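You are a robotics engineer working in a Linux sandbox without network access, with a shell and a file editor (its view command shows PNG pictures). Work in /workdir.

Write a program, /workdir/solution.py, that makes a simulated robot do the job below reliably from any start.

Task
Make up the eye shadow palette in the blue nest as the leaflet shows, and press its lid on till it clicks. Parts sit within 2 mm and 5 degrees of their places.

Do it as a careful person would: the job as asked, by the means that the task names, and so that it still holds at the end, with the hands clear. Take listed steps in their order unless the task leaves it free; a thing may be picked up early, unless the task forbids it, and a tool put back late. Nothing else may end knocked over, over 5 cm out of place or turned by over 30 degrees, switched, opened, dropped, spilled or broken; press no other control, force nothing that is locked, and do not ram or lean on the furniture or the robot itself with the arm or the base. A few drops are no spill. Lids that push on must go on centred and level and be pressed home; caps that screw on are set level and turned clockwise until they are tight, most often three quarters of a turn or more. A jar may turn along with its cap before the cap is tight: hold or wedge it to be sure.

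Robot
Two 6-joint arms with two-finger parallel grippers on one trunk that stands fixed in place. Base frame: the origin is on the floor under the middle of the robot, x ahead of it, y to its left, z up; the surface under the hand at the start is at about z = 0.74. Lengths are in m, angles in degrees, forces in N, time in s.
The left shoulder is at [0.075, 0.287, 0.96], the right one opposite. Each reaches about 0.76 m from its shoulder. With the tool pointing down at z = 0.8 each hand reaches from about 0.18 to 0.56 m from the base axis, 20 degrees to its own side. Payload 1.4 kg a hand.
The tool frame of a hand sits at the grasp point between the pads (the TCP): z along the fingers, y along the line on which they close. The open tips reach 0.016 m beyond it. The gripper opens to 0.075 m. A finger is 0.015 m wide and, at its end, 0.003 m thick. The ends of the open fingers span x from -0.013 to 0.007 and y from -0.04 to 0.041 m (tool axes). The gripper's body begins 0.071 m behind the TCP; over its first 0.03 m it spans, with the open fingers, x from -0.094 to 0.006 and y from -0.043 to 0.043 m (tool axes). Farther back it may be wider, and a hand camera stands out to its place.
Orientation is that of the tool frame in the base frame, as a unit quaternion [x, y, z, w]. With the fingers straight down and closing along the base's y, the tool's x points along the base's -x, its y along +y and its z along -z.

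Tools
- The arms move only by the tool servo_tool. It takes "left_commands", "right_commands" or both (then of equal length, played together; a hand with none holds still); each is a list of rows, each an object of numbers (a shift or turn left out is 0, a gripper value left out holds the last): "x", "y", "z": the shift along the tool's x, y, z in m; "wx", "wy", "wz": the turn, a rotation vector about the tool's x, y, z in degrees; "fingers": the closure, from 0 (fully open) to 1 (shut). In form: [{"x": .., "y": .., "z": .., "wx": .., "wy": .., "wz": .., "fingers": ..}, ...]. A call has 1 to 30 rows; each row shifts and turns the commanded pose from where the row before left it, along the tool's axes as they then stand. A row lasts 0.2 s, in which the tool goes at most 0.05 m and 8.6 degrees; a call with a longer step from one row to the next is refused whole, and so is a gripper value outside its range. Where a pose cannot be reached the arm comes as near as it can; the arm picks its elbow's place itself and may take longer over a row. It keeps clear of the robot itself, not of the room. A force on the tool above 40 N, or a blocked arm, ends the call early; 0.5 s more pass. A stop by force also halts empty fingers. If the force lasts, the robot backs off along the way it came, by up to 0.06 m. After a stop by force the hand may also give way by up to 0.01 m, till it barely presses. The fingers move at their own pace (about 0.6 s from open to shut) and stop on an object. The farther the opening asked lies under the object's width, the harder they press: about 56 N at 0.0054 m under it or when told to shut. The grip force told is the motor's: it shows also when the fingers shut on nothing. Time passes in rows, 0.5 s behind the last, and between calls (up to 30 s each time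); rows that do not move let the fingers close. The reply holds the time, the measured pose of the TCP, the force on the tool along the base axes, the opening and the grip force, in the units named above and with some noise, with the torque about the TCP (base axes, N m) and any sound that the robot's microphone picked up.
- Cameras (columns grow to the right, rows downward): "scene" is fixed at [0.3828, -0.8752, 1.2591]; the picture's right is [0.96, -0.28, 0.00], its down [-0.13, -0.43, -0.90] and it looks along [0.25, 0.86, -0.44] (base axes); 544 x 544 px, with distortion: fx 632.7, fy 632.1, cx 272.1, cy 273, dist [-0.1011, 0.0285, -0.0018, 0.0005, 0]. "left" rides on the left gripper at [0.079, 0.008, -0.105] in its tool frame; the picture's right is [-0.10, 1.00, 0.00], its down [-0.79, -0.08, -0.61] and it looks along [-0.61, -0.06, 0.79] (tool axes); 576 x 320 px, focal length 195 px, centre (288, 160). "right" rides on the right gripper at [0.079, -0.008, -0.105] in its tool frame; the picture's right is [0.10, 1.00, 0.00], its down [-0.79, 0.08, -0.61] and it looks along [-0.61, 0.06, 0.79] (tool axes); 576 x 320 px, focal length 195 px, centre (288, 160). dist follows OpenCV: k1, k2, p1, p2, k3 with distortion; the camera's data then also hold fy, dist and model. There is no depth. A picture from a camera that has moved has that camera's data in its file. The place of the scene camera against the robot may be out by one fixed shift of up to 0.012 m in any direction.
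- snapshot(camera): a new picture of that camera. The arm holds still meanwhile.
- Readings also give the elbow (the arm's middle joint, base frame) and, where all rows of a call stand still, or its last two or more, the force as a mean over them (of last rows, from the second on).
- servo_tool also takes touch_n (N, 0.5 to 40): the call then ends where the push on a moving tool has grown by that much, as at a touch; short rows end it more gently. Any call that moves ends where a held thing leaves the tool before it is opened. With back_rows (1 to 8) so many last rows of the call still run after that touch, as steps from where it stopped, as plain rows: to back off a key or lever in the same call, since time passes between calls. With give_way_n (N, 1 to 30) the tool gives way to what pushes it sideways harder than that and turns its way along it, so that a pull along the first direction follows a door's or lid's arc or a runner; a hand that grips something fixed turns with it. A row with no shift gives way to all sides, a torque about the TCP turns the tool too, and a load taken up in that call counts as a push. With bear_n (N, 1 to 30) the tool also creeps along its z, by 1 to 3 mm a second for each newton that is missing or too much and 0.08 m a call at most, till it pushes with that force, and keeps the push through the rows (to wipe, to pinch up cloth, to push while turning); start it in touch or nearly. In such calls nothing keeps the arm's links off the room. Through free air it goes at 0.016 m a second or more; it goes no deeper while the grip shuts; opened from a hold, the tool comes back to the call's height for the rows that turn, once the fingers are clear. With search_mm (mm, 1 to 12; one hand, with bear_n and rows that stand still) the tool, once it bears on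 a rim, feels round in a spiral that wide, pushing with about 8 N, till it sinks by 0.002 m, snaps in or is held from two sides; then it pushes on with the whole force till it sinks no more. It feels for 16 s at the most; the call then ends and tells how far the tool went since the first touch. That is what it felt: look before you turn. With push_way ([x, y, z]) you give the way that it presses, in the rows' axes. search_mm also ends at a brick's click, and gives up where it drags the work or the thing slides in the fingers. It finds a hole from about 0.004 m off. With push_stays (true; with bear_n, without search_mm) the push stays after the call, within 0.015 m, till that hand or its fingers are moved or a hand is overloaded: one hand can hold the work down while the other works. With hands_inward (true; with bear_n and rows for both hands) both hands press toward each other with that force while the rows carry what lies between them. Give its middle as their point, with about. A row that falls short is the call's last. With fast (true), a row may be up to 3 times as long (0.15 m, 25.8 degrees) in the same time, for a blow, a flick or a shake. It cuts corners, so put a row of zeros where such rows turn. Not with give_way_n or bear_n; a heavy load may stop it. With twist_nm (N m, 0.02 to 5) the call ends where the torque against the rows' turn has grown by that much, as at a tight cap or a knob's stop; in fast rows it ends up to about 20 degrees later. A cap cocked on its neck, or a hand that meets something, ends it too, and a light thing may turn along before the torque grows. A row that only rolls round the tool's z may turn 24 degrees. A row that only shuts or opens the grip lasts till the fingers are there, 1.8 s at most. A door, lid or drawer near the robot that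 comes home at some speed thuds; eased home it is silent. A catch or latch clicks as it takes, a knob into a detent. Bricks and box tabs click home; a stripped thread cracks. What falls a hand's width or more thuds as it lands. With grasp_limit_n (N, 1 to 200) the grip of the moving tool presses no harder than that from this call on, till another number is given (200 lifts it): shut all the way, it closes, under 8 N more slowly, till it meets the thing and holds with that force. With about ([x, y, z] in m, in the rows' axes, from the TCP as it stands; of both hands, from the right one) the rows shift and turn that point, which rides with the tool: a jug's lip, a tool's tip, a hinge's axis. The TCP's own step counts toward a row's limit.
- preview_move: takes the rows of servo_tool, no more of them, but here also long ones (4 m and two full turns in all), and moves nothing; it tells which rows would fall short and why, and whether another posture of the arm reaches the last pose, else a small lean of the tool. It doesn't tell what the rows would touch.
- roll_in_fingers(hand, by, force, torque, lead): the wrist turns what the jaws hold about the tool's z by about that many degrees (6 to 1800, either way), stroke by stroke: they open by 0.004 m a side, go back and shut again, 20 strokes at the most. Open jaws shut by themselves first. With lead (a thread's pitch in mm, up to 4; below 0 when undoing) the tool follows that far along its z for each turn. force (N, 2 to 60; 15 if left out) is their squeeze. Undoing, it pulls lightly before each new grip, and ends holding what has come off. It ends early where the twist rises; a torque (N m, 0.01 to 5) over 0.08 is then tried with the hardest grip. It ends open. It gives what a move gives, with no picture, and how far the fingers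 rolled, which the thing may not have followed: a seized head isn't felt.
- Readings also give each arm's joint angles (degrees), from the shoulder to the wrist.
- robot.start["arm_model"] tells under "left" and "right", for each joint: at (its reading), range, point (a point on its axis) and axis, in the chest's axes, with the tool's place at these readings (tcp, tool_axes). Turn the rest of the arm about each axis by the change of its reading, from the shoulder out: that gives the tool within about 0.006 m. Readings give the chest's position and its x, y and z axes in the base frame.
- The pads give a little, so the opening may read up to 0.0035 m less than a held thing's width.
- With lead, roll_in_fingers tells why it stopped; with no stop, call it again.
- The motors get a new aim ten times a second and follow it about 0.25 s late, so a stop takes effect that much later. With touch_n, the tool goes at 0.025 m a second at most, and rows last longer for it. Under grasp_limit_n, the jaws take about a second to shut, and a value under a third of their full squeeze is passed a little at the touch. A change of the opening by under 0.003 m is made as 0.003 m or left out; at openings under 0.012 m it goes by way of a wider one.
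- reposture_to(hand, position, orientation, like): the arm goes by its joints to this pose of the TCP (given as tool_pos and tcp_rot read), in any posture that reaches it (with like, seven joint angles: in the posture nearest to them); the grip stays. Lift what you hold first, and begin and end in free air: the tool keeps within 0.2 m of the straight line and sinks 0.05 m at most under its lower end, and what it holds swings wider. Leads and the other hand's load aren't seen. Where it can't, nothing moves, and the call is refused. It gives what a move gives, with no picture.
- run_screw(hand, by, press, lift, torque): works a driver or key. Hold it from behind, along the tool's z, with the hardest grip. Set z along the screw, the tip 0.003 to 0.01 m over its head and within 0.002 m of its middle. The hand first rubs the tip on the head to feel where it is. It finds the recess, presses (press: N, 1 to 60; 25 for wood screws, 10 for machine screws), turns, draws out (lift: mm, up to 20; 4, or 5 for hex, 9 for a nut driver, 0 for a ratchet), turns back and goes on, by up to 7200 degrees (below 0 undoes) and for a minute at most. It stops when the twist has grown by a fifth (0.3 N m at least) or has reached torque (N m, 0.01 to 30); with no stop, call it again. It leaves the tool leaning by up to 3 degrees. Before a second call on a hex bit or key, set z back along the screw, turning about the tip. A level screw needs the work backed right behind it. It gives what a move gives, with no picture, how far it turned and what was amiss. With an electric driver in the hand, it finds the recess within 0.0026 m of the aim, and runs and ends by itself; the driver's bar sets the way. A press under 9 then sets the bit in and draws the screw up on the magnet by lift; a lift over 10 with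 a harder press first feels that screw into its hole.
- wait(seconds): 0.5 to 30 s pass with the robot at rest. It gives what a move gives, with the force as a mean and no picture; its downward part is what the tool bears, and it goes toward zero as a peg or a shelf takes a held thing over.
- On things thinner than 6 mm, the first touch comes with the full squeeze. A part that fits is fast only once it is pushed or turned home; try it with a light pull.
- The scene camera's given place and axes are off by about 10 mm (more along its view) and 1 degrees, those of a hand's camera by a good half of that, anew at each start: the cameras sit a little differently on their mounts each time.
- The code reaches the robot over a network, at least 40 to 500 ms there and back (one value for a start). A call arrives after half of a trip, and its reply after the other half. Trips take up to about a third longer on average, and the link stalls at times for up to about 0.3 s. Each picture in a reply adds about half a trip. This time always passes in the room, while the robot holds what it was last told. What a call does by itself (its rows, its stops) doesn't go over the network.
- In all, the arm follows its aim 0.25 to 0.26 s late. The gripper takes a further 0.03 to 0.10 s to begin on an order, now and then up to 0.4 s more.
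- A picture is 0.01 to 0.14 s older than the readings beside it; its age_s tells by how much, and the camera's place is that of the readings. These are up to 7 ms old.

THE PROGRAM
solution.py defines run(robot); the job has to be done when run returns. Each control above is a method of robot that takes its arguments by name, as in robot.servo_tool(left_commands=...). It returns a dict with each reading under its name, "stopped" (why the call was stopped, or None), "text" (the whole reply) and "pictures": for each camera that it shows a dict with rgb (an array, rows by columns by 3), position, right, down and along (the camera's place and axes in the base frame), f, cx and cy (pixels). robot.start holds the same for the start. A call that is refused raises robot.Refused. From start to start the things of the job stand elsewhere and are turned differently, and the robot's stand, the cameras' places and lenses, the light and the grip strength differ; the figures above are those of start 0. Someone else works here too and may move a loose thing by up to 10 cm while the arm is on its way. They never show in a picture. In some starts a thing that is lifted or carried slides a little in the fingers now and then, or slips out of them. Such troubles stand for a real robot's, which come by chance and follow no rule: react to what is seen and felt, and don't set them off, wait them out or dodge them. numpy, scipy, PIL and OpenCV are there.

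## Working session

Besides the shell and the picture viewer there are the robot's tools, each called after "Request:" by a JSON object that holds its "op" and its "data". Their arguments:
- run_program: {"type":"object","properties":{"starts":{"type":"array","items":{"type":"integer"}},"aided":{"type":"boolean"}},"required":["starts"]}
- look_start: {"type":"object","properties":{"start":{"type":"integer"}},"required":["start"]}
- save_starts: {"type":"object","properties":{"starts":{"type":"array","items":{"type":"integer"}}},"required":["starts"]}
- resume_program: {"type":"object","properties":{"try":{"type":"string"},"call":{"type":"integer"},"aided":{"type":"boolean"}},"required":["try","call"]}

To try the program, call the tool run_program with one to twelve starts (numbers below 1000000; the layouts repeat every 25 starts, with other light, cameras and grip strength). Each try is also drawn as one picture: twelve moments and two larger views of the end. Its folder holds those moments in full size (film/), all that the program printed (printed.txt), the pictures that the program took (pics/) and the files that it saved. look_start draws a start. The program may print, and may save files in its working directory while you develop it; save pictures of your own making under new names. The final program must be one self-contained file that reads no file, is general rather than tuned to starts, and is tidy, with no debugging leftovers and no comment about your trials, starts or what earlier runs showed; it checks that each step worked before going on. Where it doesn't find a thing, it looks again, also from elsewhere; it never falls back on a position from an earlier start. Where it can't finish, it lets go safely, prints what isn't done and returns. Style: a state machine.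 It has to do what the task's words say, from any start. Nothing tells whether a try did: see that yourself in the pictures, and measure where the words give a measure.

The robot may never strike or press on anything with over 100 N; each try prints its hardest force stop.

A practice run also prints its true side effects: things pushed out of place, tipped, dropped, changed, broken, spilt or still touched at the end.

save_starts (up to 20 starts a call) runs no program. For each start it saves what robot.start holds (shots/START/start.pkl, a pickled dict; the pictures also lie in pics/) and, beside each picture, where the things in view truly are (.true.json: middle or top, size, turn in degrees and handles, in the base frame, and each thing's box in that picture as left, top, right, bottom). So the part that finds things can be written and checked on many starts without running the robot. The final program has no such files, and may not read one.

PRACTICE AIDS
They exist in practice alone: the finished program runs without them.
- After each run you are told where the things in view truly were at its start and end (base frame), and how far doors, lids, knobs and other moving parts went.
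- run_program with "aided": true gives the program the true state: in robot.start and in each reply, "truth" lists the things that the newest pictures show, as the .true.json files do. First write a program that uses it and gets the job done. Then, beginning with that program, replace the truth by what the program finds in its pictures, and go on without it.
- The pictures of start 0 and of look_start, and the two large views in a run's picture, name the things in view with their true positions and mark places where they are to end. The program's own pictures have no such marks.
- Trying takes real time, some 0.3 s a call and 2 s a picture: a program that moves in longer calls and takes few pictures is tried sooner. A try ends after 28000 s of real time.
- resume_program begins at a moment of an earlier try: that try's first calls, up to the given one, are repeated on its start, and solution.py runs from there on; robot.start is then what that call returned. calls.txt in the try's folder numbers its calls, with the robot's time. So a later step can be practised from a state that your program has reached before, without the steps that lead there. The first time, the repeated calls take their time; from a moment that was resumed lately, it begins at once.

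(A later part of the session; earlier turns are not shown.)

```bash
cd /workdir && cat src/d_models.py src/e_world.py src/f_arm.py
```

```text
# ---------------------------------------------------------------- what the things look like
# Every thing's frame sits in the middle of its top, with x along its length and z up.
# A model gives the edges that show from a place of the eye in that frame.

BRIGHT, BLUISH, MAROON = np.array([[1 / 3, 1 / 3, 1 / 3, 0], [-1, 0, 1, 0], [0, 0, 0, 1]])
SHADES = {"cream": (237, 221, 198), "pink": (229, 155, 169), "gold": (230, 172, 74),
          "brown": (149, 96, 69), "purple": (127, 88, 169), "green": (108, 172, 122)}
COLUMNS = {shade: 26.0 * (k - 2.5) for k, shade in enumerate(SHADES)}
POCKET_Y, STRIP_Y, WELL_Y, GROOVE_Y = 7.9, -38.7, 6.95, -15.65


def outline(corners, weights):
    """Edges round a polygon whose corners run anticlockwise; weights rise toward its inside."""
    return [(corners[k - 1], corners[k], weights) for k in range(len(corners))]


def faces_eye(a, b, eye):
    return (b[1] - a[1]) * (eye[0] - a[0]) - (b[0] - a[0]) * (eye[1] - a[1]) > 0


def far_edges(corners, eye, weights):
    return [e for e in outline(corners, weights) if not faces_eye(e[0], e[1], eye)]


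def near_edges(corners, eye, weights):
    return [e for e in outline(corners, weights) if faces_eye(e[0], e[1], eye)]


def nest_model(eye):
    edges = far_edges(rectangle(220, 110), eye, BLUISH / 30) + near_edges(rectangle(220, 110), eye, BRIGHT / 14)
    edges += near_edges(rectangle(220, 110, z=-14.5), eye, BLUISH / 20)
    edges += far_edges(rectangle(171.7, 57.7, y=POCKET_Y), eye, -BRIGHT / 14)
    edges += outline(rectangle(162.8, 21.45, y=STRIP_Y), np.array([0.6, 0.4, 0, 0]) / 40)
    for shade, x in COLUMNS.items():
        step = np.r_[np.array(SHADES[shade]) - 243.0, 0]
        edges += outline(rectangle(20.8, 15.85, x, STRIP_Y), 3.5 * step / (step @ step))
    return edges


def case_model(eye):
    edges = far_edges(rectangle(169.8, 55.7), eye, -BRIGHT / 25)
    if norm(eye) > 240:
        return edges + near_edges(rectangle(169.8, 55.7, z=-8.9), eye, -BRIGHT / 25) + far_edges(rectangle(164.2, 50.1), eye, -BRIGHT / 12)
    return edges + outline(rectangle(164.2, 50.1), -BRIGHT / 12) + near_edges(rectangle(169.2, 55.1), eye, MAROON / 7)


def insert_model(eye):
    edges = outline(rectangle(162.55, 48.65), BRIGHT / 25)
    for recess in [(22.4, 27.3, x, WELL_Y) for x in COLUMNS.values()] + [(92.1, 9.5, 0, GROOVE_Y)]:
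        edges += far_edges(rectangle(*recess), eye, -BRIGHT / 20)
    return edges


def lid_model(eye):
    return outline(rectangle(170, 55.8), -BLUISH / 30) + outline(rectangle(163.1, 48.9), BLUISH / 30)


def pan_model(shade):
    brightness = np.mean(SHADES[shade])
    tint = np.r_[np.array(SHADES[shade]) - brightness, 0]
    bleed = (brightness - 150) / 80
    top = rectangle(19.8 + bleed, 24.8 + bleed)
    weights = tint / norm(tint) * min(4.5 / norm(tint), 0.09)
    return lambda eye: far_edges(top, eye, weights) + near_edges(top - (0, 0, 0.35), eye, weights)


def applicator_model(eye):
    edges = []
    for x0, x1, width, weights in ((-29.1, 29.1, 7.0, -BRIGHT / 25), (30, 41.3, 7.6, -BLUISH / 25), (-41.3, -30, 7.6, -BLUISH / 25)):
        for a, b in (((x0, -width / 2), (x1, -width / 2)), ((x1, width / 2), (x0, width / 2))):
            z = -4.85 if faces_eye(a, b, eye) else -0.8
            edges.append(((*a, z), (*b, z), weights))
    for end in (1, -1):
        z = -4.1 if end * eye[0] > 44.35 else -0.7
        edges.append(((end * 44.35, -end * 2.6, z), (end * 44.35, end * 2.6, z), -BLUISH / 25))
        edges.append(((end * 29.1, end * 3, -0.3), (end * 29.1, -end * 3, -0.3), -BLUISH / 25))
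    return edges


def ramp(value, zero, one):
    return np.clip((value - zero) / (one - zero), 0, 1)


def warmth(rgb):
    return (rgb[..., 0] - rgb[..., 2]) / (rgb[..., 0] + rgb[..., 2] + 20)


def like_sponge(rgb):
    return ramp(warmth(rgb), 0.02, 0.09) * ramp(rgb.mean(-1), 90, 140)


def hue_chroma_level(rgb):
    x, y = rgb[..., 0] - (rgb[..., 1] + rgb[..., 2]) / 2, 0.866 * (rgb[..., 1] - rgb[..., 2])
    return np.degrees(np.arctan2(y, x)), np.log(np.hypot(x, y) + 1), np.log(np.abs(rgb.mean(-1)) + 1)


def likeness_to(shade):
    def likeness(rgb):
        hue, chroma, level = (a - b for a, b in zip(hue_chroma_level(rgb), hue_chroma_level(np.array(SHADES[shade], float))))
        return np.exp(-0.5 * ((wrap(hue) / (15 if shade == "cream" else 10)) ** 2 + (chroma / 0.35) ** 2 + (level / 0.45) ** 2))
    return likeness


class Kind:
    """A kind of thing: its looks, where it is laid out, where it belongs and how it is taken.

    likeness tells from 0 to 1 how much a colour is like the thing's; stand is the height of its top as it is
    laid out; seat is its pose on its host, sink how deep it goes into the host, and bite how far the
    fingertips reach below its top.
    """

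    def __init__(self, size, model, likeness, stand, host=None, seat=None, sink=0.0, bite=0.0, reversible=True):
        self.length, self.width, self.height = size
        self.model, self.likeness, self.stand = model, likeness, stand
        self.host, self.seat, self.sink, self.bite = host, seat, sink, bite
        self.turns = (0, 180) if reversible else (0,)
        self.corners = block(*size)
        self.small, self.thin = self.length < 30, self.height < 8


KINDS = {
    "nest": Kind((220, 110, 16), nest_model, lambda rgb: ramp(warmth(rgb), -0.15, -0.26), 756, reversible=False),
    "case": Kind((170, 56, 10), case_model, lambda rgb: ramp(rgb.mean(-1), 110, 60), 762, "nest", shift(0, POCKET_Y, 6), 4, 5.3),
    "insert": Kind((162.6, 48.6, 10), insert_model, lambda rgb: ramp(rgb.mean(-1), 165, 225), 762, "case", shift(z=4.2), 5.8, 5.3, False),
    **{shade: Kind((21, 26, 7), pan_model(shade), likeness_to(shade), 760, "insert", shift(x, WELL_Y, 3.5), 3.5, 4.0)
       for shade, x in COLUMNS.items()},
    "applicator": Kind((89, 7, 7), applicator_model, lambda rgb: ramp(rgb.mean(-1), 120, 70), 759.7, "insert", shift(0, GROOVE_Y, 3.5), 3.5, 4.8),
    "lid": Kind((170, 56, 10.7), lid_model, lambda rgb: ramp(warmth(rgb), 0.06, 0.22), 762.7, "case", shift(z=10.7), 4.2, 5.5),
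}
PARTS = list(KINDS)[1:]
APPLICATOR_MARKS = [(KINDS["applicator"].likeness, 54, 7, 0), (like_sponge, 11, 7, 37), (like_sponge, 11, 7, -37)]
TABLE, TRAY_FLOOR = 740.0, 744.0

# The hand: its camera, and the outline of a finger by which the camera's true place is found.
MOUNTS = {"left": shift(79.4, 7.9, -104.7) @ rz(95.61) @ rx(-37.74),
          "right": shift(79.4, -7.9, -104.7) @ rz(84.39) @ rx(-37.74)}
FINGER_BACK = np.array([(5.1, 2.66, 15.3), (5.3, 4.38, 5.0), (5.1, 6.65, -7.1), (5.6, 7.54, -13.15), (5.5, 14.29, -29.0), (5.6, 21.78, -47.0)])
FINGER_FACE = np.array([(3.0, 0.2, 15.1), (-6.3, 0.3, 15.3), (-10.95, 0.2, 9.1), (-18.0, 0.2, 1.25), (-32.0, 1.14, -14.15), (-44.0, 1.9, -27.65)])
TIP = shift(z=15.8)
WIDEST = 75.0


def fingers_model(opening):
    edges = []
    for side in (1, -1):
        back, face = (p * (1, side, 1) + (0, side * opening / 2, 0) for p in (FINGER_BACK, FINGER_FACE))
        edges += [(a, b, side * BRIGHT / 25) for a, b in zip(back, back[1:])]
        edges += [(a, b, -side * BRIGHT / 25) for a, b in zip(face, face[1:])]
    return lambda eye: edges


def gripper_shapes(opening):
    """Convex pieces of the fingers and the gripper's body, in the tool's frame."""
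    tip = [(5, 0, 16), (5, 2.7, 16), (-6.5, 0, 16), (5.5, 7.6, -13), (5, 0, -13), (-31, 0, -13)]
    root = [(5.5, 7.6, -13), (5, 0, -13), (-31, 0, -13), (5.5, 23, -49), (5.5, 27, -62), (5, 0, -62), (-70, 2, -58)]
    shapes = [np.array(piece) * (1, side, 1) + (0, side * opening / 2, 0) for side in (1, -1) for piece in (tip, root)]
    return shapes + [block(100, opening + 56, 40, x=-44, z=-68)]

# ---------------------------------------------------------------- where everything is

JOINT_ERROR = spread(1.5, 1.5, 2.0, 2.5, 2.5, 3.5)
POSTURE_ERROR = spread(1.3, 1.3, 1.3, 0.3, 0.3, 0.3)
SLACK = spread(0.25, 0.25, 0.25, 0.08, 0.08, 0.08)


def along_ray(T, sigma):
    """A spread, in the frame T of a thing before the camera, along the line of sight."""
    ray = np.r_[T[:3, :3].T @ T[:3, 3] / norm(T[:3, 3]), 0, 0, 0]
    return sigma ** 2 * np.outer(ray, ray)


def evidence(kind, found):
    """What a fit tells, allowing for a small thing's outline being a poor guide to its distance and tilt."""
    if kind.small:
        doubt = along_ray(found.T, 4 * (norm(found.T[:3, 3]) / 140) ** 2) + spread(0.2, 0.2, 0.2, 6, 6, 1)
    else:
        doubt = along_ray(found.T, 0.4) + spread(0.1, 0.1, 0.1, 0.05, 0.05, 0.05)
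    soften = np.linalg.inv(np.eye(6) + found.information @ doubt)
    return soften @ found.information, soften @ found.pull


class World:
    """A Kalman filter over the errors of the arms' readings and the poses of the things.

    An arm has an offset in each joint, and a further error of its tool that changes with its posture.
    A thing that lies in the nest is kept in the nest's frame, any other in the base frame.
    """

    def __init__(self):
        keys = [(side, what) for side in SIDE for what in ("joints", "tool")] + list(KINDS)
        self.slot = {key: slice(6 * k, 6 * k + 6) for k, key in enumerate(keys)}
        self.cov = np.zeros((6 * len(keys),) * 2)
        self.errors = {key: np.zeros(6) for key in keys[:4]}
        self.poses, self.nested = {}, set()
        for side in SIDE:
            self.loosen((side, "joints"), JOINT_ERROR)
            self.loosen((side, "tool"), POSTURE_ERROR)

    def tool(self, side, q):
        return forward(side, q + self.errors[side, "joints"]) @ from_vector(self.errors[side, "tool"])

    def joints(self, side, tool):
        """The readings at which the tool truly has this pose."""
        offsets = self.errors[side, "joints"]
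        return joints_for(side, tool @ inv(from_vector(self.errors[side, "tool"])), JOINT_LOW[2] + offsets[2]) - offsets

    def knows(self, name):
        return name in self.poses and (name not in self.nested or "nest" in self.poses)

    def pose(self, name):
        return self.poses["nest"] @ self.poses[name] if name in self.nested else self.poses[name]

    def seat(self, name):
        return self.pose(KINDS[name].host) @ KINDS[name].seat

    def spread_of(self, name):
        return self.cov[self.slot[name], self.slot[name]]

    def loosen(self, key, cov, keep=1.0):
        slot = self.slot[key]
        self.cov[slot] *= keep
        self.cov[:, slot] *= keep
        self.cov[slot, slot] += cov

    def put(self, name, T, cov, nested=False):
        self.forget(name)
        self.loosen(name, cov)
        self.poses[name] = inv(self.poses["nest"]) @ T if nested else T
        if nested:
            self.nested.add(name)

    def forget(self, name):
        self.loosen(name, 0, keep=0)
        self.poses.pop(name, None)
        self.nested.discard(name)

    def arm_moved(self, side, degrees):
        keep = np.exp(-degrees / 60)
        self.errors[side, "tool"] *= keep
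        self.loosen((side, "tool"), (1 - keep ** 2) * POSTURE_ERROR + min(degrees, 1) * SLACK, keep)

    def sensitivity(self, side, q, name):
        """How the thing's pose, as that hand sees it, changes with the filter's state."""
        H = np.zeros((6, len(self.cov)))
        H[:, self.slot[name]] = np.eye(6)
        if name in self.nested:
            H[:, self.slot["nest"]] = transfer(self.poses[name])
        by_tool = -transfer(inv(self.tool(side, q)) @ self.pose(name))
        H[:, self.slot[side, "tool"]] = by_tool
        H[:, self.slot[side, "joints"]] = by_tool @ jacobian(side, q + self.errors[side, "joints"])
        return H

    def update(self, H, information, pull):
        gain = self.cov @ H.T @ np.linalg.inv(np.eye(6) + information @ H @ self.cov @ H.T)
        change = gain @ pull
        self.cov -= gain @ information @ H @ self.cov
        self.cov = (self.cov + self.cov.T) / 2
        for key in self.errors:
            self.errors[key] += change[self.slot[key]]
        for name in self.poses:
            self.poses[name] = self.poses[name] @ from_vector(change[self.slot[name]])

    def pin(self, name, T, cov):
        """Takes it as known that the thing lies at T, within the spread cov."""
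        H = np.zeros((6, len(self.cov)))
        H[:, self.slot[name]] = np.eye(6)
        information = np.linalg.inv(cov)
        self.update(H, information, information @ gap(self.pose(name), T))

    def off_seat(self, name, T):
        """A pose of the part in the frame of its seat, whichever way round it may go in."""
        return min((inv(self.seat(name)) @ T @ rz(turn) for turn in KINDS[name].turns), key=lambda off: abs(yaw_of(off)))

# ---------------------------------------------------------------- moving an arm

SIDESTEP = np.array([0.3, 0, 0, 0, 0.6, 0.6])
RUN_UP, OVERTRAVEL = 16.0, 9.0
TRAVEL_HEIGHT = 797.0


class Stuck(Exception):
    """The job cannot go on."""


class Arm:
    """Moves one hand to true poses, and takes its pictures."""

    def __init__(self, robot, world, side):
        self.robot, self.world, self.side = robot, world, side
        self.mount, self.balance = MOUNTS[side], np.ones(3)
        self.q = self.reply = self.opening = self.load = None
        self.calibrated = self.clicked = False
        self.read(robot.start)
        self.anchor()

    @property
    def tool(self):
        return self.world.tool(self.side, self.q)

    @property
    def camera(self):
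        return self.tool @ self.mount

    def lowest_tip(self, tool):
        return carry(tool @ TIP, rectangle(11.5, self.opening + 3, x=-0.7))[:, 2].min()

    def note(self, T):
        q = joints_for(self.side, T)
        if self.q is not None:
            self.world.arm_moved(self.side, norm(q - self.q))
        self.q = q

    def read(self, reply):
        turn = Rotation.from_quat(reply[self.side + "_tcp_rot"]).as_matrix()
        self.note(pose(1000 * np.array(reply[self.side + "_tool_pos"]), turn))
        self.reply, self.opening = reply, 1000 * reply[self.side + "_gripper_width"]
        self.clicked |= bool(re.search(r"heard:.*(snap|click)", reply.get("text", "")))

    def anchor(self):
        """Takes the commanded pose to be where the arm stands."""
        self.command, self.lag, self.descents = self.q, np.zeros(6), 0

    def send(self, rows, **options):
        """Plays rows; tells whether all of them ran."""
        for k in range(0, len(rows), 30):
            self.read(self.robot.servo_tool(**{self.side + "_commands": rows[k:k + 30]}, **options))
            if self.reply["stopped"] or "out of reach" in self.reply["text"]:
                self.anchor()
                return False
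        return True

    def rows_to(self, q, step):
        """The rows that take the commanded pose to these joint angles, plus the arm's lag."""
        command = np.clip(np.clip(q, JOINT_LOW, JOINT_HIGH) + self.lag, JOINT_LOW - 1, JOINT_HIGH + 1)
        for count in itertools.count(1):
            poses = [forward(self.side, c) for c in np.linspace(self.command, command, count + 1)]
            moves = [gap(A, B) for A, B in zip(poses, poses[1:])]
            if all(norm(move[:3]) <= step and norm(move[3:]) <= 7.5 for move in moves):
                break
        self.command = command
        return [dict(zip(("x", "y", "z", "wx", "wy", "wz"), (move * (0.001, 0.001, 0.001, 1, 1, 1)).tolist())) for move in moves]

    def follow(self, path, step=30.0, opening=None):
        """Goes through joint angles, at so many mm a row, and comes to rest."""
        rows = [row for q, size in zip(path, np.broadcast_to(step, len(path))) for row in self.rows_to(q, size)]
        if opening is not None:
            rows[0]["fingers"] = 1 - min(opening / WIDEST, 1)
        return self.send(rows + [{}, {}])

    def joints(self, target):
        return self.world.joints(self.side, target)

    def go(self, *targets, step=8.0, opening=None):
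        """Short, straight moves."""
        return self.follow([self.joints(T) for T in targets], step, opening)

    def lower(self, target):
        """Comes down to a pose in free air with every joint turning the same way each time, and learns the lag."""
        goal = np.clip(self.joints(target), JOINT_LOW, JOINT_HIGH)
        if self.follow([self.joints(shift(z=RUN_UP) @ target) + SIDESTEP, self.joints(shift(z=6) @ target), goal], (8, 4, 3)):
            self.descents += 1
            self.lag = self.lag + max(0.9 / self.descents, 0.4) * np.clip(goal - self.q, -2, 2)

    def land(self, contact, overtravel=OVERTRAVEL):
        """Comes down in the same way onto something, and bears on it lightly."""
        above, near, beyond = (self.joints(shift(z=z) @ contact) for z in (RUN_UP, 4, -overtravel))
        return self.follow([above + SIDESTEP, near, beyond], (8, 4, 2.5))

    def press_till_click(self):
        """Presses along the fingers, harder until there is a click, and draws back."""
        for force in (14, 22, 30, 30):
            if self.clicked or not self.send([{}] * 14, bear_n=force):
                break
        pressed = self.tool[2, 3]
        for _ in range(5):
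            if self.tool[2, 3] < pressed + 20:
                self.send([{"z": -0.005}] * 6 + [{}, {}])
        self.anchor()

    def travel(self, target, step=30.0, opening=None):
        """Goes up to a safe height, across, and down to the target."""
        def raised(T):
            return shift(z=max(0.0, TRAVEL_HEIGHT - (T @ TIP)[2, 3])) @ T

        move, self.descents = gap(self.tool, target), 0
        if norm((target - self.tool)[:2, 3]) < 15 and norm(move[3:]) < 8:
            return self.go(target, step=15, opening=opening)
        up, over, end = (np.clip(self.joints(T), JOINT_LOW, JOINT_HIGH) for T in (raised(self.tool), raised(target), target))
        path = [up, up] if norm(up - self.q) > 0.3 else []
        path += sweep(self.side, up, over) + ([over, end] if norm(end - over) > 0.3 else [])
        return self.follow(path, step, opening)

    def set_fingers(self, opening):
        return self.send([{"fingers": 1 - min(opening / WIDEST, 1)}, {}])

    def grips(self, span):
        """Whether the shut fingers are held apart by something of about this width."""
        self.read(self.robot.wait(seconds=0.5))
        return span - 3 < self.opening < span + 3 and self.reply[self.side + "_grasp_force"] > 4

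    def look(self):
        picture = self.robot.snapshot(camera=self.side)["pictures"][self.side]
        axes = Rotation.from_matrix(np.array([picture["right"], picture["down"], picture["along"]]).T).as_matrix()
        self.note(pose(1000 * np.array(picture["position"]), axes) @ inv(MOUNTS[self.side]))
        view = View(picture, self.balance)
        view.hidden = view.cover([carry(inv(self.mount), shape) for shape in gripper_shapes(self.opening)])
        return view

    def calibrate(self, view):
        """Finds the camera's place from the fingers' outline and its colour cast from the table."""
        guess = inv(MOUNTS[self.side])
        found = fit(view, fingers_model(self.opening), guess, moved_spread(spread(4, 4, 7, 0.4, 0.4, 0.4), guess), 0 * view.hidden)
        if not found.good(0.8, 60):
            return False
        self.mount = inv(found.T)
        colours, shown = from_above(view, self.camera, TABLE, view.hidden)
        plain = colours[shown & (np.abs(warmth(colours)) < 0.15)]
        table = np.median(plain[plain.sum(1) >= np.median(plain.sum(1))], axis=0)
        self.balance, self.calibrated = self.balance * 195 / table, True
        return True
```

```bash
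cd /workdir && cat src/g_find.py src/h_plan.py src/i_sight.py; cat dev/tail.py dev/build.sh dev/v.py
```

```text
# ---------------------------------------------------------------- finding things on the table

CELL = 2.0
AREA_X, AREA_Y = np.arange(170, 700, CELL), np.arange(-540, 560, CELL)


def from_above(view, camera, z, mask):
    """The picture laid out on the level z over the working area, and which cells it shows."""
    points = carry(inv(camera), np.stack(np.broadcast_arrays(AREA_X[:, None], AREA_Y[None, :], z), -1))
    uv = view.project(points)
    near = (points[..., 2] > 40) & (np.linalg.norm(points, axis=-1) < max(2.0 * (camera[2, 3] - z), 300))
    return view.colours(uv), view.shows(uv, mask) & near


def stencil(name, yaw, length, width, middle):
    """Weights that sum a likeness over a part of the thing's shape, less that over its surroundings."""
    reach = int((np.hypot(length, width) / 2 + abs(middle)) / CELL) + 6
    x, y = CELL * np.mgrid[-reach:reach + 1, -reach:reach + 1]
    c, s = np.cos(np.radians(yaw)), np.sin(np.radians(yaw))
    beyond = np.maximum(np.abs(c * x + s * y - middle) - length / 2, np.abs(c * y - s * x) - width / 2)
    if name == "lid":
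        inside, outside = np.abs(beyond + 2) < 4, (beyond < -9) | ((beyond > 5) & (beyond < 10))
    else:
        rim = 4 if name == "case" else 0
        inside, outside = (beyond <= 0) * (1 + rim * (beyond > -7)), (beyond > 2) & (beyond < 9)
    return (inside / inside.sum() - outside / outside.sum()).astype(np.float32)


def candidates(view, camera, name, mask, count=3):
    """Scores and poses (base frame) of the places that look like the thing, the likeliest first."""
    kind = KINDS[name]
    colours, shown = from_above(view, camera, kind.stand, mask)
    marks = APPLICATOR_MARKS if name == "applicator" else [(kind.likeness, kind.length, kind.width, 0)]
    yaws, scores = np.arange(0, 180, 10.0 if kind.small else 5.0), 1.0
    for likeness, *shape in marks:
        like = (likeness(colours) * shown).astype(np.float32)
        scores = np.minimum(scores, [cv2.filter2D(like, -1, stencil(name, yaw, *shape), borderType=cv2.BORDER_CONSTANT) for yaw in yaws])
    best, places = scores.max(0), []
    while len(places) < count and best.max() > 0.1:
        i, j = np.unravel_index(best.argmax(), best.shape)
        places.append((float(best[i, j]), flat(AREA_X[i], AREA_Y[j], kind.stand, yaws[scores[:, i, j].argmax()])))
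        best[max(i - 15, 0):i + 16, max(j - 15, 0):j + 16] = 0
    return places


def colour_at(view, T, points):
    return np.median(view.colours(view.project(carry(T, points))[None])[0], axis=0)


def shade_of(colour):
    shade = max(SHADES, key=lambda shade: likeness_to(shade)(colour))
    return shade if likeness_to(shade)(colour) > 0.02 else None


def has_colours(view, T, name, mask):
    """Whether a pan, the applicator or the nest's colour strip shows its own colours at this pose."""
    if name in SHADES:
        return shade_of(colour_at(view, T, np.vstack([rectangle(12, 15), rectangle(5, 6)]))) == name
    if name == "applicator":
        tips = [colour_at(view, T, rectangle(6, 2, x, z=-1)) for x in (-36, 36)]
        return all(0.07 < warmth(tip) < 0.3 and tip.mean() > 120 for tip in tips)
    if name == "nest":
        swatches = {shade: rectangle(10, 6, x, STRIP_Y) for shade, x in COLUMNS.items()}
        matches = [shade_of(colour_at(view, T, points)) == shade for shade, points in swatches.items()
                   if view.shows(view.project(carry(T, points)), mask).all()]
        return 2 * sum(matches) >= len(matches)
    return True


def best_fit(view, name, guess, cov, mask):
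    """Fits a thing; one with a row of like marks is also tried one mark farther to each side."""
    slips = (0, -26, 26) if name in ("nest", "insert") and cov[0, 0] > 5 ** 2 else (0,)
    fits = [fit(view, KINDS[name].model, guess, cov, mask, shift(slip)) for slip in slips]
    return max(fits, key=lambda found: found.share * found.count)


def in_frame(view, T, name):
    corners = carry(T, KINDS[name].corners[:4])
    return bool(view.shows(view.project(corners), 0 * view.hidden, -4).all())


def confirm(view, camera, name, mask, place):
    """The guesses and fits by which the picture shows the whole thing near this place."""
    kind = KINDS[name]
    for turn in (0, 90) if kind.small else (0,) if len(kind.turns) > 1 else (0, 180):
        guess = inv(camera) @ place @ rz(turn)
        cov = spread(2, 2, 1, 3, 3, 8) if kind.small else spread(7, 3, 1, 3, 3, 3)
        found = best_fit(view, name, guess, cov + along_ray(guess, 8 if kind.small else 12), mask)
        if found.good(0.82 if kind.small or name == "insert" else 0.72, 14 if kind.small else 30):
            whole = len(Trace(view, kind.model, found.T, 0 * mask).uv)
            if found.count > 0.5 * whole and in_frame(view, found.T, name) and has_colours(view, found.T, name, mask):
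                yield guess, found

# ---------------------------------------------------------------- choosing grips and viewpoints


def strain(arm, tool, least=4.0):
    """A cost for working at this tool pose: nothing with room in all joints, endless with less than the least."""
    room = trunk_gap(tool) / 2
    for up in (25, 0):
        if room >= least:
            room = min(room, leeway(arm.joints(shift(z=up) @ tool)))
    return np.inf if room < least else max(0.0, 18 - room) ** 2 / 10


Grip = collections.namedtuple("Grip", "cost tool span across cant key")


def make_grip(kind, heading, lean, cant, back):
    """A way to hold a part: what speaks against it, and the tool's pose in the part's frame.

    The tool leans about the line on which the fingers close and cants across it. A long part is
    held somewhat back from its middle, so that the hand's camera sees both of its ends.
    """
    across = heading % 180 == 0
    span = kind.width if across else kind.length
    depth = max(kind.bite, 3.2 + span / 2 * abs(np.sin(np.radians(cant)))) - 5.5 * abs(np.sin(np.radians(lean)))
    tool = rz(heading) @ shift(-back, 0, -depth) @ DOWN @ rx(cant) @ ry(-lean) @ inv(TIP)
    cost = lean ** 2 / 50 + abs(cant) * 2 + cant ** 2 / 4 + 3 * (not across) + max(back - 14, 0) / 3
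    return Grip(cost, tool, span, across, cant, (heading, lean, cant, back))


@functools.lru_cache(None)
def grips_for(name):
    kind = KINDS[name]
    headings = (0, 90, 180, 270) if kind.small else (0, 180)
    steepest = 18 if name == "lid" else 6 if kind.length > 100 else 0
    backs = (14, 22, 30) if kind.length > 100 else (0,)
    grips = itertools.product(headings, (0, -8, 8, 16, 22, 28, 34), range(-steepest, steepest + 1, 2), backs)
    return [make_grip(kind, *grip) for grip in grips]


Plan = collections.namedtuple("Plan", "cost arm grip goal")
NO_PLAN = Plan(np.inf, None, None, None)


def holds(arms, name, poses):
    """The ways in which the part can be held at one of these poses, the cheapest first."""
    ways = itertools.product(arms, grips_for(name), poses)
    plans = (Plan(grip.cost + strain(arm, T @ grip.tool), arm, grip, T) for arm, grip, T in ways)
    return sorted((plan for plan in plans if plan.cost < np.inf), key=lambda plan: plan.cost)


def best_carry(picks, goals, limit=np.inf):
    """The cheapest of the picks whose grip also reaches one of the goals."""
    best = NO_PLAN
    for pick, goal in itertools.product(picks, goals):
        if pick.cost >= min(best.cost, limit):
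            break
        cost = pick.cost + strain(pick.arm, goal @ pick.grip.tool)
        if cost < best.cost:
            best = pick._replace(cost=cost, goal=goal)
    return best


def best_detour(picks, placings, spots):
    """The cheapest way to carry a part by way of one of the spots, where it is taken anew."""
    best = NO_PLAN
    for spot in spots if picks and placings else ():
        first = best_carry(picks[:30], [spot], best.cost - placings[0].cost)
        second = best_carry(placings[:30], [spot], best.cost - first.cost) if first.arm else NO_PLAN
        if first.cost + second.cost < best.cost:
            best = first._replace(cost=first.cost + second.cost)
    return best


def vantage(arm, points, nearest, anew=False):
    """The cost and the tool pose for seeing the points clear of the fingers and their load; anew, from another side."""
    best, heading = (np.inf, None), yaw_of(arm.tool @ DOWN)
    aim = np.array([0.55, -0.33, 0.77] if arm.load and not arm.load.kind.small else [0, -0.37, 0.93])
    for distance, turn, lean in itertools.product(nearest * np.array([1, 1.25, 1.55]), range(-180, 180, 20), (0, -12, 12, 24, 36)):
        tool = rz(heading + turn) @ DOWN @ ry(-lean)
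        tool[:3, 3] = points.mean(0) - carry(tool @ arm.mount, distance * aim)
        if max(abs(tool[1, 3]), abs((tool @ arm.mount)[1, 3])) > 440 or (tool @ TIP)[2, 3] < TRAVEL_HEIGHT:
            continue
        x, y, z = carry(inv(tool @ arm.mount), points).T
        outside = np.maximum(np.abs(y / z + 0.45) - 0.32, 0) + np.maximum(np.abs(x / z) - 1.3, 0)
        turning = max(0, 120 - abs(turn)) / 3 if anew else turn ** 2 / 3000
        cost = strain(arm, tool) + 25 * outside.sum() + 18 * distance / nearest + turning + lean ** 2 / 100
        if cost < best[0]:
            best = (cost, tool)
    return best

# ---------------------------------------------------------------- keeping track of things by sight

IN_GRIP = spread(2.5, 0.3, 0.2, 0.7, 1.0, 1.0)
AFTER_SLIP = spread(3, 0.5, 4, 3, 9, 2)


class Load:
    """A part in the fingers, with its pose T in the tool's frame."""

    def __init__(self, name, T):
        self.name, self.kind = name, KINDS[name]
        self.T = self.prior = T

    def refresh(self, view, mount):
        """Refines the pose from the hand's picture; tells whether the part shows in the fingers."""
        upright = rz(90 * (abs(self.T[1, 0]) > 0.7))
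        for doubt in (IN_GRIP if self.kind.thin else IN_GRIP + spread(0, 0.5, 1, 3, 1, 0), AFTER_SLIP):
            guess, cov = inv(mount) @ self.prior, moved_spread(doubt, upright)
            found = fit(view, self.kind.model, guess, 2 * cov + spread(*[0.5] * 6))
            TRACE(view, "held", self.name, guess, found)
            if found.good(0.45 if self.kind.small else 0.6, 7):
                information, pull = evidence(self.kind, found)
                self.T = self.prior @ from_vector(np.linalg.solve(np.linalg.inv(cov) + information, pull))
                if doubt is AFTER_SLIP or not self.kind.thin:
                    self.prior = self.T
                return True
        return False

    def move_along_ray(self, tool, mount, drop):
        """Shifts the pose along the camera's line of sight, by as much as lowers it by drop."""
        ray = self.T[:3, 3] - mount[:3, 3]
        self.T = self.prior = shift(*ray * drop / -(tool[2, :3] @ ray)) @ self.T


class Sight:
    """Feeds the hands' pictures into the world's filter."""

    def __init__(self, world):
        self.world, self.levelled = world, set()

    def mask_for(self, arm, view, name):
        """What hides the thing from this hand, or could be taken for it."""
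        world, eye = self.world, inv(arm.camera)
        top = world.pose(name)[2, 3] if world.knows(name) else np.inf
        higher = [other for other in PARTS[:-1] if world.knows(other) and world.pose(other)[2, 3] > top + 2]
        shapes = [carry(eye @ world.pose(other), KINDS[other].corners) for other in higher]
        if name in SHADES and not world.knows(name) and world.knows("nest"):
            shapes.append(carry(eye @ world.pose("nest"), rectangle(32, 27, COLUMNS[name], STRIP_Y)))
        if arm.load and arm.load.name != "lid":
            shapes.append(carry(inv(arm.mount) @ arm.load.T, arm.load.kind.corners))
        return view.cover([shape for shape in shapes if shape[:, 2].min() > 10], 1)

    def track(self, arm, view, name):
        """Refines a known thing's pose from the picture; tells whether it showed there."""
        world, kind = self.world, KINDS[name]
        guess = inv(arm.camera) @ world.pose(name)
        if guess[2, 3] < 30 or norm(guess[:3, 3]) > 380:
            return False
        H = world.sensitivity(arm.side, arm.q, name)
        cov = 2 * H @ world.cov @ H.T + spread(0.7, 0.7, 0.7, 0.4, 0.4, 0.5)
        mask = self.mask_for(arm, view, name)
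        found = best_fit(view, name, guess, cov, mask)
        TRACE(view, name, name, guess, found)
        if not found.good(0.55 if kind.small else 0.65, 10 if kind.length < 100 else 30):
            return False
        if name == "nest" and not has_colours(view, found.T, name, mask):
            return False
        world.update(H, *evidence(kind, found))
        self.settle(name)
        return True

    def settle(self, name):
        """Once a thing's height is well known, pins it to the stand or the floor that it evidently lies on."""
        world, kind = self.world, KINDS[name]
        T = world.pose(name)
        if name in self.levelled or name in world.nested or world.spread_of(name)[2, 2] > 2.6 ** 2 or tilt_of(T) > 5:
            return
        for z, sigma in ((kind.stand, 0.2), (TABLE + 1.5 + kind.height, 1.5)):
            if abs(T[2, 3] - z) < 4.5:
                world.pin(name, flat(T[0, 3], T[1, 3], z, yaw_of(T)), spread(100, 100, sigma, 0.1, 0.1, 100))
                self.levelled.add(name)
                return

    def felt_floor(self, arm, name):
        """Takes it as known that the fingertips rest on the floor beside the thing, if that can be."""
        world, kind = self.world, KINDS[name]
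        above = world.pose(name)[2, 3] - arm.lowest_tip(arm.tool)
        error = min((kind.stand - TRAY_FLOOR - above, kind.height - above), key=abs)
        print("  felt", round(above, 1), round(error, 1))  # DEV
        if abs(error) > 6:
            return False
        information = np.diag([0, 0, 0.15 ** -2, 0, 0, 0])
        world.update(world.sensitivity(arm.side, arm.q, name), information, information @ (0, 0, error, 0, 0, 0))
        return True

    def lose(self, name):
        self.world.forget(name)
        self.levelled.discard(name)

    def discover(self, arm, view, name):
        """Looks for an unknown thing all over the picture; gives the places that deserve a closer look."""
        world, mask = self.world, self.mask_for(arm, view, name)
        if name in SHADES and not world.knows("nest"):
            return []
        places = candidates(view, arm.camera, name, mask)
        sightings = [sighting for _, place in places for sighting in confirm(view, arm.camera, name, mask, place)]
        if not sightings:
            return [place for score, place in places if score > max(0.15, 0.5 * places[0][0])]
        guess, found = max(sightings, key=lambda sighting: sighting[1].share)
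        doubt = spread(50, 50, 0.1, 0.05, 0.05, 30) if name == "nest" else spread(50, 50, 7, 4, 4, 30)
        world.put(name, arm.camera @ guess, doubt)
        world.update(world.sensitivity(arm.side, arm.q, name), *evidence(KINDS[name], found))
        TRACE(view, name, name, guess, found)
        return []

    def observe(self, arm, names=KINDS):
        """Takes a picture and refines the known things in it; gives the picture and the things that showed."""
        view = arm.look()
        seen = {arm.load.name} if arm.load and arm.load.refresh(view, arm.mount) else set()
        return view, seen | {name for name in names if self.world.knows(name) and self.track(arm, view, name)}

# ---- dev tail
import pickle as _pk, traceback as _tb
np.set_printoptions(precision=1, suppress=True, linewidth=170)
_LOG = []
import builtins as _bi
_OUT = open('dev.txt', 'w')
def print(*a):
    _bi.print(*a, file=_OUT, flush=True)
    if not str(a[0]).startswith((' ', '[')): _bi.print(*[str(x)[-300:] for x in a])
_look = Arm.look
def _l(self):
    v = _look(self); _LOG.append(dict(side=self.side, rgb=np.clip(v.rgb, 0, 255).astype('u1'), hidden=v.hidden, cam=self.camera, mount=self.mount, q=self.q, opening=self.opening, fits=[], state=_STATE[0], truth=_TRUTH[0], call=_N[0])); return v
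Arm.look = _l
_STATE = ['']; _TRUTH = [None]; _N = [0]
def TRACE(view, name, kind, guess, found):
    _LOG[-1]['fits'].append((name, kind, guess, found.T, found.share, found.count, found.cov))
class _R:
    def __init__(s, r): s._r = r; s.start = r.start; s.Refused = r.Refused
    def __getattr__(s, n):
        def f(**k):
            o = getattr(s._r, n)(**k); _N[0] += 1
            if n == 'snapshot': _TRUTH[0] = [t for t in o.get('truth', []) if 'palette' in t['name'] or 'shadow' in t['name']]
            if o.get('stopped'): print('   STOP', _N[0], o['stopped'])
            for line in o.get('text', '').split('\n'):
                if 'sound' in line.lower() or 'heard' in line.lower() or 'short' in line: print('   SOUND', _N[0], line[:300])
            return o
        return f
def _wrap(name):
    fn = getattr(Job, name)
    def g(self, *a):
        _STATE[0] = name + ' ' + str(self.wanted if name == 'search' else self.part); print('[%s c%d p%d]' % (_STATE[0], _N[0], len(_LOG))); return fn(self, *a)
    setattr(Job, name, g)
for _n in list(Job.__dict__):
    if _n in STATES_: _wrap(_n)
_run = run
def run(robot):
    try: _run(_R(robot))
    except Exception: print(_tb.format_exc())
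    _pk.dump(_LOG, open('log.pkl', 'wb'))
#!/bin/bash
# build.sh [final]  : concatenates src into solution.py (with dev tail unless final)
cd /workdir
if [ "$1" = final ]; then cat src/*.py | grep -v -e 'TRACE(' -e '# DEV' | python dev/strip.py > solution.py
else (cat src/*.py; echo "STATES_='survey search approach grasp bring put_aside inspect press finish give_up'.split()"; cat dev/tail.py; [ -n "$1" ] && cat "$1") > solution.py; fi
python -c "import ast;ast.parse(open('solution.py').read())"
# v.py run pics(comma/range) [scale] [box] [cols] [gamma] : overlay of logged fits
from dbg import *
def getlog(run): return pickle.load(open(glob.glob(f'/workdir/runs/{run}*/log.pkl')[0],'rb'))
def mkview(e):
    v=View(dict(rgb=e['rgb'],f=194.7,cx=288,cy=160));v.hidden=e['hidden'];return v
if __name__=='__main__':
    L=getlog(sys.argv[1]);ks=[]
    for p in sys.argv[2].split(','):
        a=list(map(int,p.split('-')));ks+=list(range(a[0],a[-1]+1))
    sc=int(sys.argv[3]) if len(sys.argv)>3 else 1
    box=tuple(map(int,sys.argv[4].split(','))) if len(sys.argv)>4 and sys.argv[4]!='-' else None
    ims=[]
    for k in ks:
        e=L[k];v=mkview(e);print(k,e['state'],e['side'],' '.join(f'{f[0]}:{f[4]:.2f}/{f[5]}' for f in e['fits'] if f[5] or f[0]=='held'))
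        items=[(KINDS[f[1]].model,f[3],None) for f in e['fits'] if f[5] and not os.environ.get('RAW')]
        im=draw(v,items,sc,box,float(sys.argv[6]) if len(sys.argv)>6 else .8).copy();cv2.putText(im,str(k),(4,16),0,.6,(255,0,255),2);ims.append(im)
    sheet(ims,int(sys.argv[5]) if len(sys.argv)>5 else 3)
```

```bash
cd /workdir && tail -60 runs/032_start7/dev.txt | cut -c1-200; echo ------; grep -n "" runs/032_start12/dev.txt | sed -n 1,200p | cut -c1-160 | head -130
```

```text
  off [-3.4  0.7  3.9 -0.1 -0.1 -0.1] -2.8
  off [-2.5 -0.3  3.6 -0.   0.2  0.2] -2.8
  off [-2.7 -0.8  3.7  0.1 -0.   0.1] -2.8
  off [-2.6 -1.9  3.6  0.2  0.   0. ] -2.7
  off [-2.5 -0.9  3.5  0.2 -0.  -0. ] -2.6
  off [-1.3 -0.6  2.7  0.2  0.2  0.4] -2.3
[grasp pink c230 p91]
  width 24.8 38.6
  rise 0.5
[bring pink c235 p92]
  in hand [-0.3 -0.1  0.7 -0.3 -0.2 -0.2]
  gauge [-4.7 14.7  2.2 -0.1  0.   0. ]
  down  [-0.7  0.7  1.  -0.1 -0.3 -0.3] 1.1 [ 2.4  0.5 -0. ]
[inspect pink c245 p96]
  lies  pink [-0.3  0.2  0.   0.1 -0.1  0. ]
  lies  pink [-0.3  0.2  0.   0.1 -0.1  0. ]
  plan right 4 True (0, 8, 0, 0) [492.9 -46.2]
[approach gold c246 p97]
  felt 13.4 2.6
  off [-2.1 -0.2  4.5  0.3  0.  -0. ] -4.2
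  off [-2.  -1.   3.2  0.1 -0.   0.1] -2.9
  off [-2.  -0.9  2.7  0.4  0.1  0.2] -2.4
  off [-2.3 -2.1  1.8  0.3  0.1  0. ] -1.4
[grasp gold c261 p104]
  width 24.8 39.5
  rise 1.3
[bring gold c266 p105]
  in hand [-0.  -0.2  1.3 -0.7 -0.2  0.1]
  gauge [-1.1 13.5  1.8 -0.2 -0.3  0.1]
  down  [-1.8  2.   3.9 -0.1  0.1 -0.2] 3.9 [-0.2  1.4 -0.1]
  down  [ 0.  -0.1  0.6 -0.1 -0.3  0.2] 0.7 [ 0.5  0.6 -0. ]
[inspect gold c278 p110]
  lies  gold [ 0.2  0.1 -0.5 -0.6 -0.8  0.5]
  lies  gold [ 0.2  0.1 -0.5 -0.6 -0.8  0.5]
  plan right 19 True (270, 28, 0, 0) [470.3 -59.2]
[approach brown c279 p111]
  felt 15.1 0.9
  off [-5.4  0.3  2.9  0.2 -0.4 -0. ] -0.0
  off [-2.8 -0.2  2.   0.2  0.2 -0. ] -0.5
[grasp brown c290 p116]
  width 19.8 38.7
  rise 1.4
  off [-2.2  0.9  4.1  0.6  0.3 -0.7] -2.6
  off [-1.9  0.4  5.8  0.4  0.2 -0. ] -4.2
  off [-1.6  1.1  3.6  0.2  0.1 -0.1] -2.4
  off [-2.8 -0.1  4.  -0.1  0.   0.3] -2.2
[search brown c305 p121]
  plan right 19 True (270, 28, 0, 0) [470.2 -59.6]
[approach brown c307 p122]
  felt 14.1 1.9
  off [-4.4  0.4  1.9  0.1  0.   0.1] 0.4
  off [-2.7  1.   2.4 -0.3  0.1 -0. ] -0.8
[grasp brown c318 p127]
  width 19.8 39.2
  rise 1.5
[search brown c325 p128]
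Stopped: the brown is nowhere to be seen
[give_up brown c360 p145]
Not done: brown, purple, green, applicator, lid, pressing the lid on
[finish brown c360 p145]
------
1:[survey None c0 p0]
2:[search nest c0 p0]
3:[survey None c4 p2]
4:[search insert c4 p2]
5:[survey None c8 p4]
6:[search applicator c8 p4]
7:[survey None c17 p8]
8:  plan left 10 True (0, -8, 0, 14) [438.7 -89.6]
9:[approach case c22 p10]
10:  off [-1.  -0.3 -0.1  0.4 -0.1  0.1] -0.1
11:[grasp case c29 p13]
12:  width 55.2 34.1
13:  rise -0.4
14:[bring case c34 p14]
15:  in hand [ 1.   0.   0.4 -0.1 -0.1 -0.1]
16:  down  [-0.3 -0.1  2.2 -0.4 -0.1 -0.2] 2.6 [0. 0. 0.]
17:  down  [-0.4  1.3  3.8 -4.2 -1.4  0.6] 7.8 [0.2 0.  0.2]
18:  down  [ 3.8  0.   3.  -1.3 -1.3 -0.4] 5.6 [ 0.4 -0.5 -0.1]
19:  down  [-0.3 -0.2  1.1 -0.5 -0.2 -0. ] 1.6 [-0.9 -0.5  0. ]
20:[inspect case c48 p20]
21:  lies  case [-0.6  0.6  0.1  0.1 -1.  -0.1]
22:  lies  case [-0.6  0.6  0.1  0.1 -1.  -0.1]
23:  plan left 14 True (0, -8, 0, 14) [437.8 -92. ]
24:[approach insert c49 p21]
25:  off [ 1.8 -0.7 -0.6 -0.3  0.   0. ] 0.8
26:[grasp insert c57 p24]
27:  width 48.0 34.0
28:  rise -0.4
29:[bring insert c62 p25]
30:  in hand [-1.9  0.2  0.1  0.4  0.1  0. ]
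31:  down  [ 0.3 -1.   1.4 -0.6  0.  -0.2] 1.8 [0. 0. 0.]
32:[inspect insert c71 p28]
33:  lies  insert [-0.1 -0.7  0.7  0.3  0.6  0.2]
34:  lies  insert [-0.1 -0.7  0.7  0.3  0.6  0.2]
35:  plan right 13 True (270, 22, 0, 0) [ 405.5 -149.2]
36:[approach cream c72 p29]
37:  felt 16.2 -0.2
38:  off [ 1.4  1.  -0.3  0.1 -0.1 -0.1] -0.2
39:[grasp cream c82 p33]
40:  width 19.9 28.9
41:  rise -0.3
42:[bring cream c87 p34]
43:  in hand [-0.7 -0.  -0.1 -0.1  0.6  0.2]
44:   STOP 90 stopped in row 11 (right hand): the held thing left the tool; the commanded pose is now the measured one
45:The cream left the fingers.
46:[search cream c94 p36]
47:  plan right 0 True (0, 0, 0, 0) [ 407.2 -147.7]
48:[approach cream c98 p38]
49:  off [-0.1  0.6  0.8  0.1  0.1  0.1] -0.8
50:[grasp cream c105 p41]
51:  width 25.4 34.7
52:  rise -2.4
53:  off [ 0.8  0.6  1.3  0.   0.1 -0.2] -1.3
54:  off [ 0.4  0.8  0.8 -0.2  0.1  0.1] -0.8
55:[grasp cream c114 p43]
56:  width 25.4 34.4
57:  rise -0.2
58:[bring cream c119 p44]
59:  in hand [ -0.9  -2.1   0.3 -10.4   4.    0.2]
60:  gauge [ 1.2 16.9  3.   0.  -0.2  0.3]
61:  down  [ 0.1 -0.2  4.  -0.2 -0.3  0. ] 4.1 [-0.6 -1.2 -0.2]
62:  down  [-0.3  0.3  4.   0.  -0.3 -0.1] 4.0 [-0.6 -1.1 -0.3]
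63:  down  [-1.6  1.2  4.   0.2  0.2 -0.1] 4.1 [-0.5 -1.2 -0.2]
64:  down  [-0.7 -0.2  4.   0.1  0.1 -0.1] 4.1 [ 0.  -1.6 -0.2]
65:  down  [ 1.8 -0.6  4.2 -0.1 -0.3 -0.2] 4.3 [ 0.3 -1.5 -0.1]
66:  down  [ 1.   0.4  4.3  0.1 -0.2  0.3] 4.3 [-0.3 -1.3 -0.1]
67:  down  [ 0.4  0.4  4.   0.2 -0.4 -0. ] 4.1 [-0.7 -1.5 -0.2]
68:  down  [ 0.1  1.3  3.9  0.1  0.1 -0.1] 4.0 [-0.8 -1.6 -0.2]
69:  down  [-0.2  0.4  4.1  0.1  0.1  0.2] 4.1 [-0.9 -2.1 -0.1]
70:  down  [ 0.9 -1.2  3.6 -0.4 -0.2 -0.1] 3.7 [-0.8 -2.2 -0.2]
71:[inspect cream c147 p57]
72:  lies  cream [ 1.  -4.2  0.2 -2.9  0.4  0.3]
73:  lies  cream [ 0.1 -4.2  1.4 -3.3 -0.3 -0.1]
74:  lies  cream [ 0.1 -4.2  1.2 -4.8  0.7  0.2]
75:  lies  cream [ 0.1 -4.3  1.2 -5.   0.4  0. ]
76:  plan right 0 True (0, 0, 0, 0) [ 405.8 -148.3]
77:[approach cream c156 p61]
78:  off [ 1.   0.7  1.  -0.1  0.4 -0.2] -1.0
79:  off [ 0.4  0.4  0.2 -0.1  0.1 -0.2] -0.2
80:[grasp cream c165 p65]
81:  width 25.2 33.3
82:  rise -0.3
83:   STOP 169 stopped in row 8 (right hand): the held thing left the tool; the commanded pose is now the measured one
84:The cream left the fingers.
85:[search cream c173 p66]
86:  plan right 0 True (0, 0, 0, 0) [ 405.4 -148.3]
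87:[approach cream c175 p67]
88:[search cream c177 p68]
89:  plan right 0 True (0, 0, 0, 0) [ 405.4 -148.3]
90:[approach cream c179 p69]
91:[search cream c181 p70]
92:  plan right 0 True (0, 0, 0, 0) [ 405.3 -148.3]
93:[approach cream c183 p71]
94:[search cream c185 p72]
95:  plan right 0 True (0, 0, 0, 0) [ 405.4 -148.3]
96:[approach cream c187 p73]
97:[search cream c189 p74]
98:  plan right 0 True (0, 0, 0, 0) [ 405.4 -148.2]
99:[approach cream c191 p75]
100:[search cream c193 p76]
101:  plan right 0 True (0, 0, 0, 0) [ 405.3 -148.3]
102:[approach cream c195 p77]
103:[search cream c197 p78]
104:  plan right 0 True (0, 0, 0, 0) [ 405.3 -148.3]
105:[approach cream c199 p79]
106:[search cream c201 p80]
107:  plan right 0 True (0, 0, 0, 0) [ 405.3 -148.3]
108:[approach cream c203 p81]
109:[search cream c205 p82]
110:  plan right 0 True (0, 0, 0, 0) [ 405.3 -148.3]
111:[approach cream c207 p83]
112:[search cream c209 p84]
113:Stopped: too many tries to reach the cream
114:[give_up cream c211 p85]
115:Not done: cream, pink, gold, brown, purple, green, applicator, lid, pressing the lid on
116:[finish cream c211 p85]
```

```bash
cd /workdir && tail -50 runs/032_start14/dev.txt | cut -c1-200
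```

```text
  felt 13.6 2.4
[search green c242 p100]
  plan right 14 False (270, 22, 0, 0) [408. -60.]
[approach green c244 p101]
  felt 13.1 2.9
[search green c253 p105]
  plan right 14 False (270, 22, 0, 0) [408. -60.]
[approach green c255 p106]
  felt 13.8 2.2
[search green c264 p110]
  plan right 14 False (270, 22, 0, 0) [408. -60.]
[approach green c266 p111]
  felt 13.7 2.3
[search green c275 p115]
  plan right 14 False (270, 22, 0, 0) [408. -60.]
[approach green c277 p116]
  felt 13.7 2.3
[search green c286 p120]
  plan right 14 False (270, 22, 0, 0) [408. -60.]
[approach green c288 p121]
  felt 14.1 1.9
[search green c297 p125]
  plan right 14 False (270, 22, 0, 0) [408. -60.]
[approach green c299 p126]
  felt 14.6 1.4
[search green c308 p130]
  plan right 14 False (270, 22, 0, 0) [408. -60.]
[approach green c310 p131]
  felt 13.9 2.1
[search green c319 p135]
  plan right 14 False (270, 22, 0, 0) [408. -60.]
[approach green c321 p136]
  felt 14.1 1.9
[search green c330 p140]
  plan right 14 False (270, 22, 0, 0) [408. -60.]
[approach green c332 p141]
  felt 14.6 1.4
[search green c341 p145]
  plan right 14 False (270, 22, 0, 0) [408. -60.]
[approach green c343 p146]
  felt 14.1 1.9
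[search green c352 p150]
  plan right 14 False (270, 22, 0, 0) [408. -60.]
[approach green c354 p151]
  felt 14.1 1.9
[search green c363 p155]
Stopped: too many tries to reach the green
[give_up green c365 p156]
Not done: green, applicator, lid, pressing the lid on
[finish green c365 p156]
```

```bash
cd /workdir/dev && python v.py 032_start14 101-105,108 2 144,40,288,200 3 && cp /tmp/a.png /tmp/b.png
```

```text
101 approach green right green:1.00/30
102 approach green right green:1.00/32
103 approach green right green:1.00/33
104 approach green right green:0.51/18
105 search green right green:1.00/16
108 approach green right green:1.00/32
```

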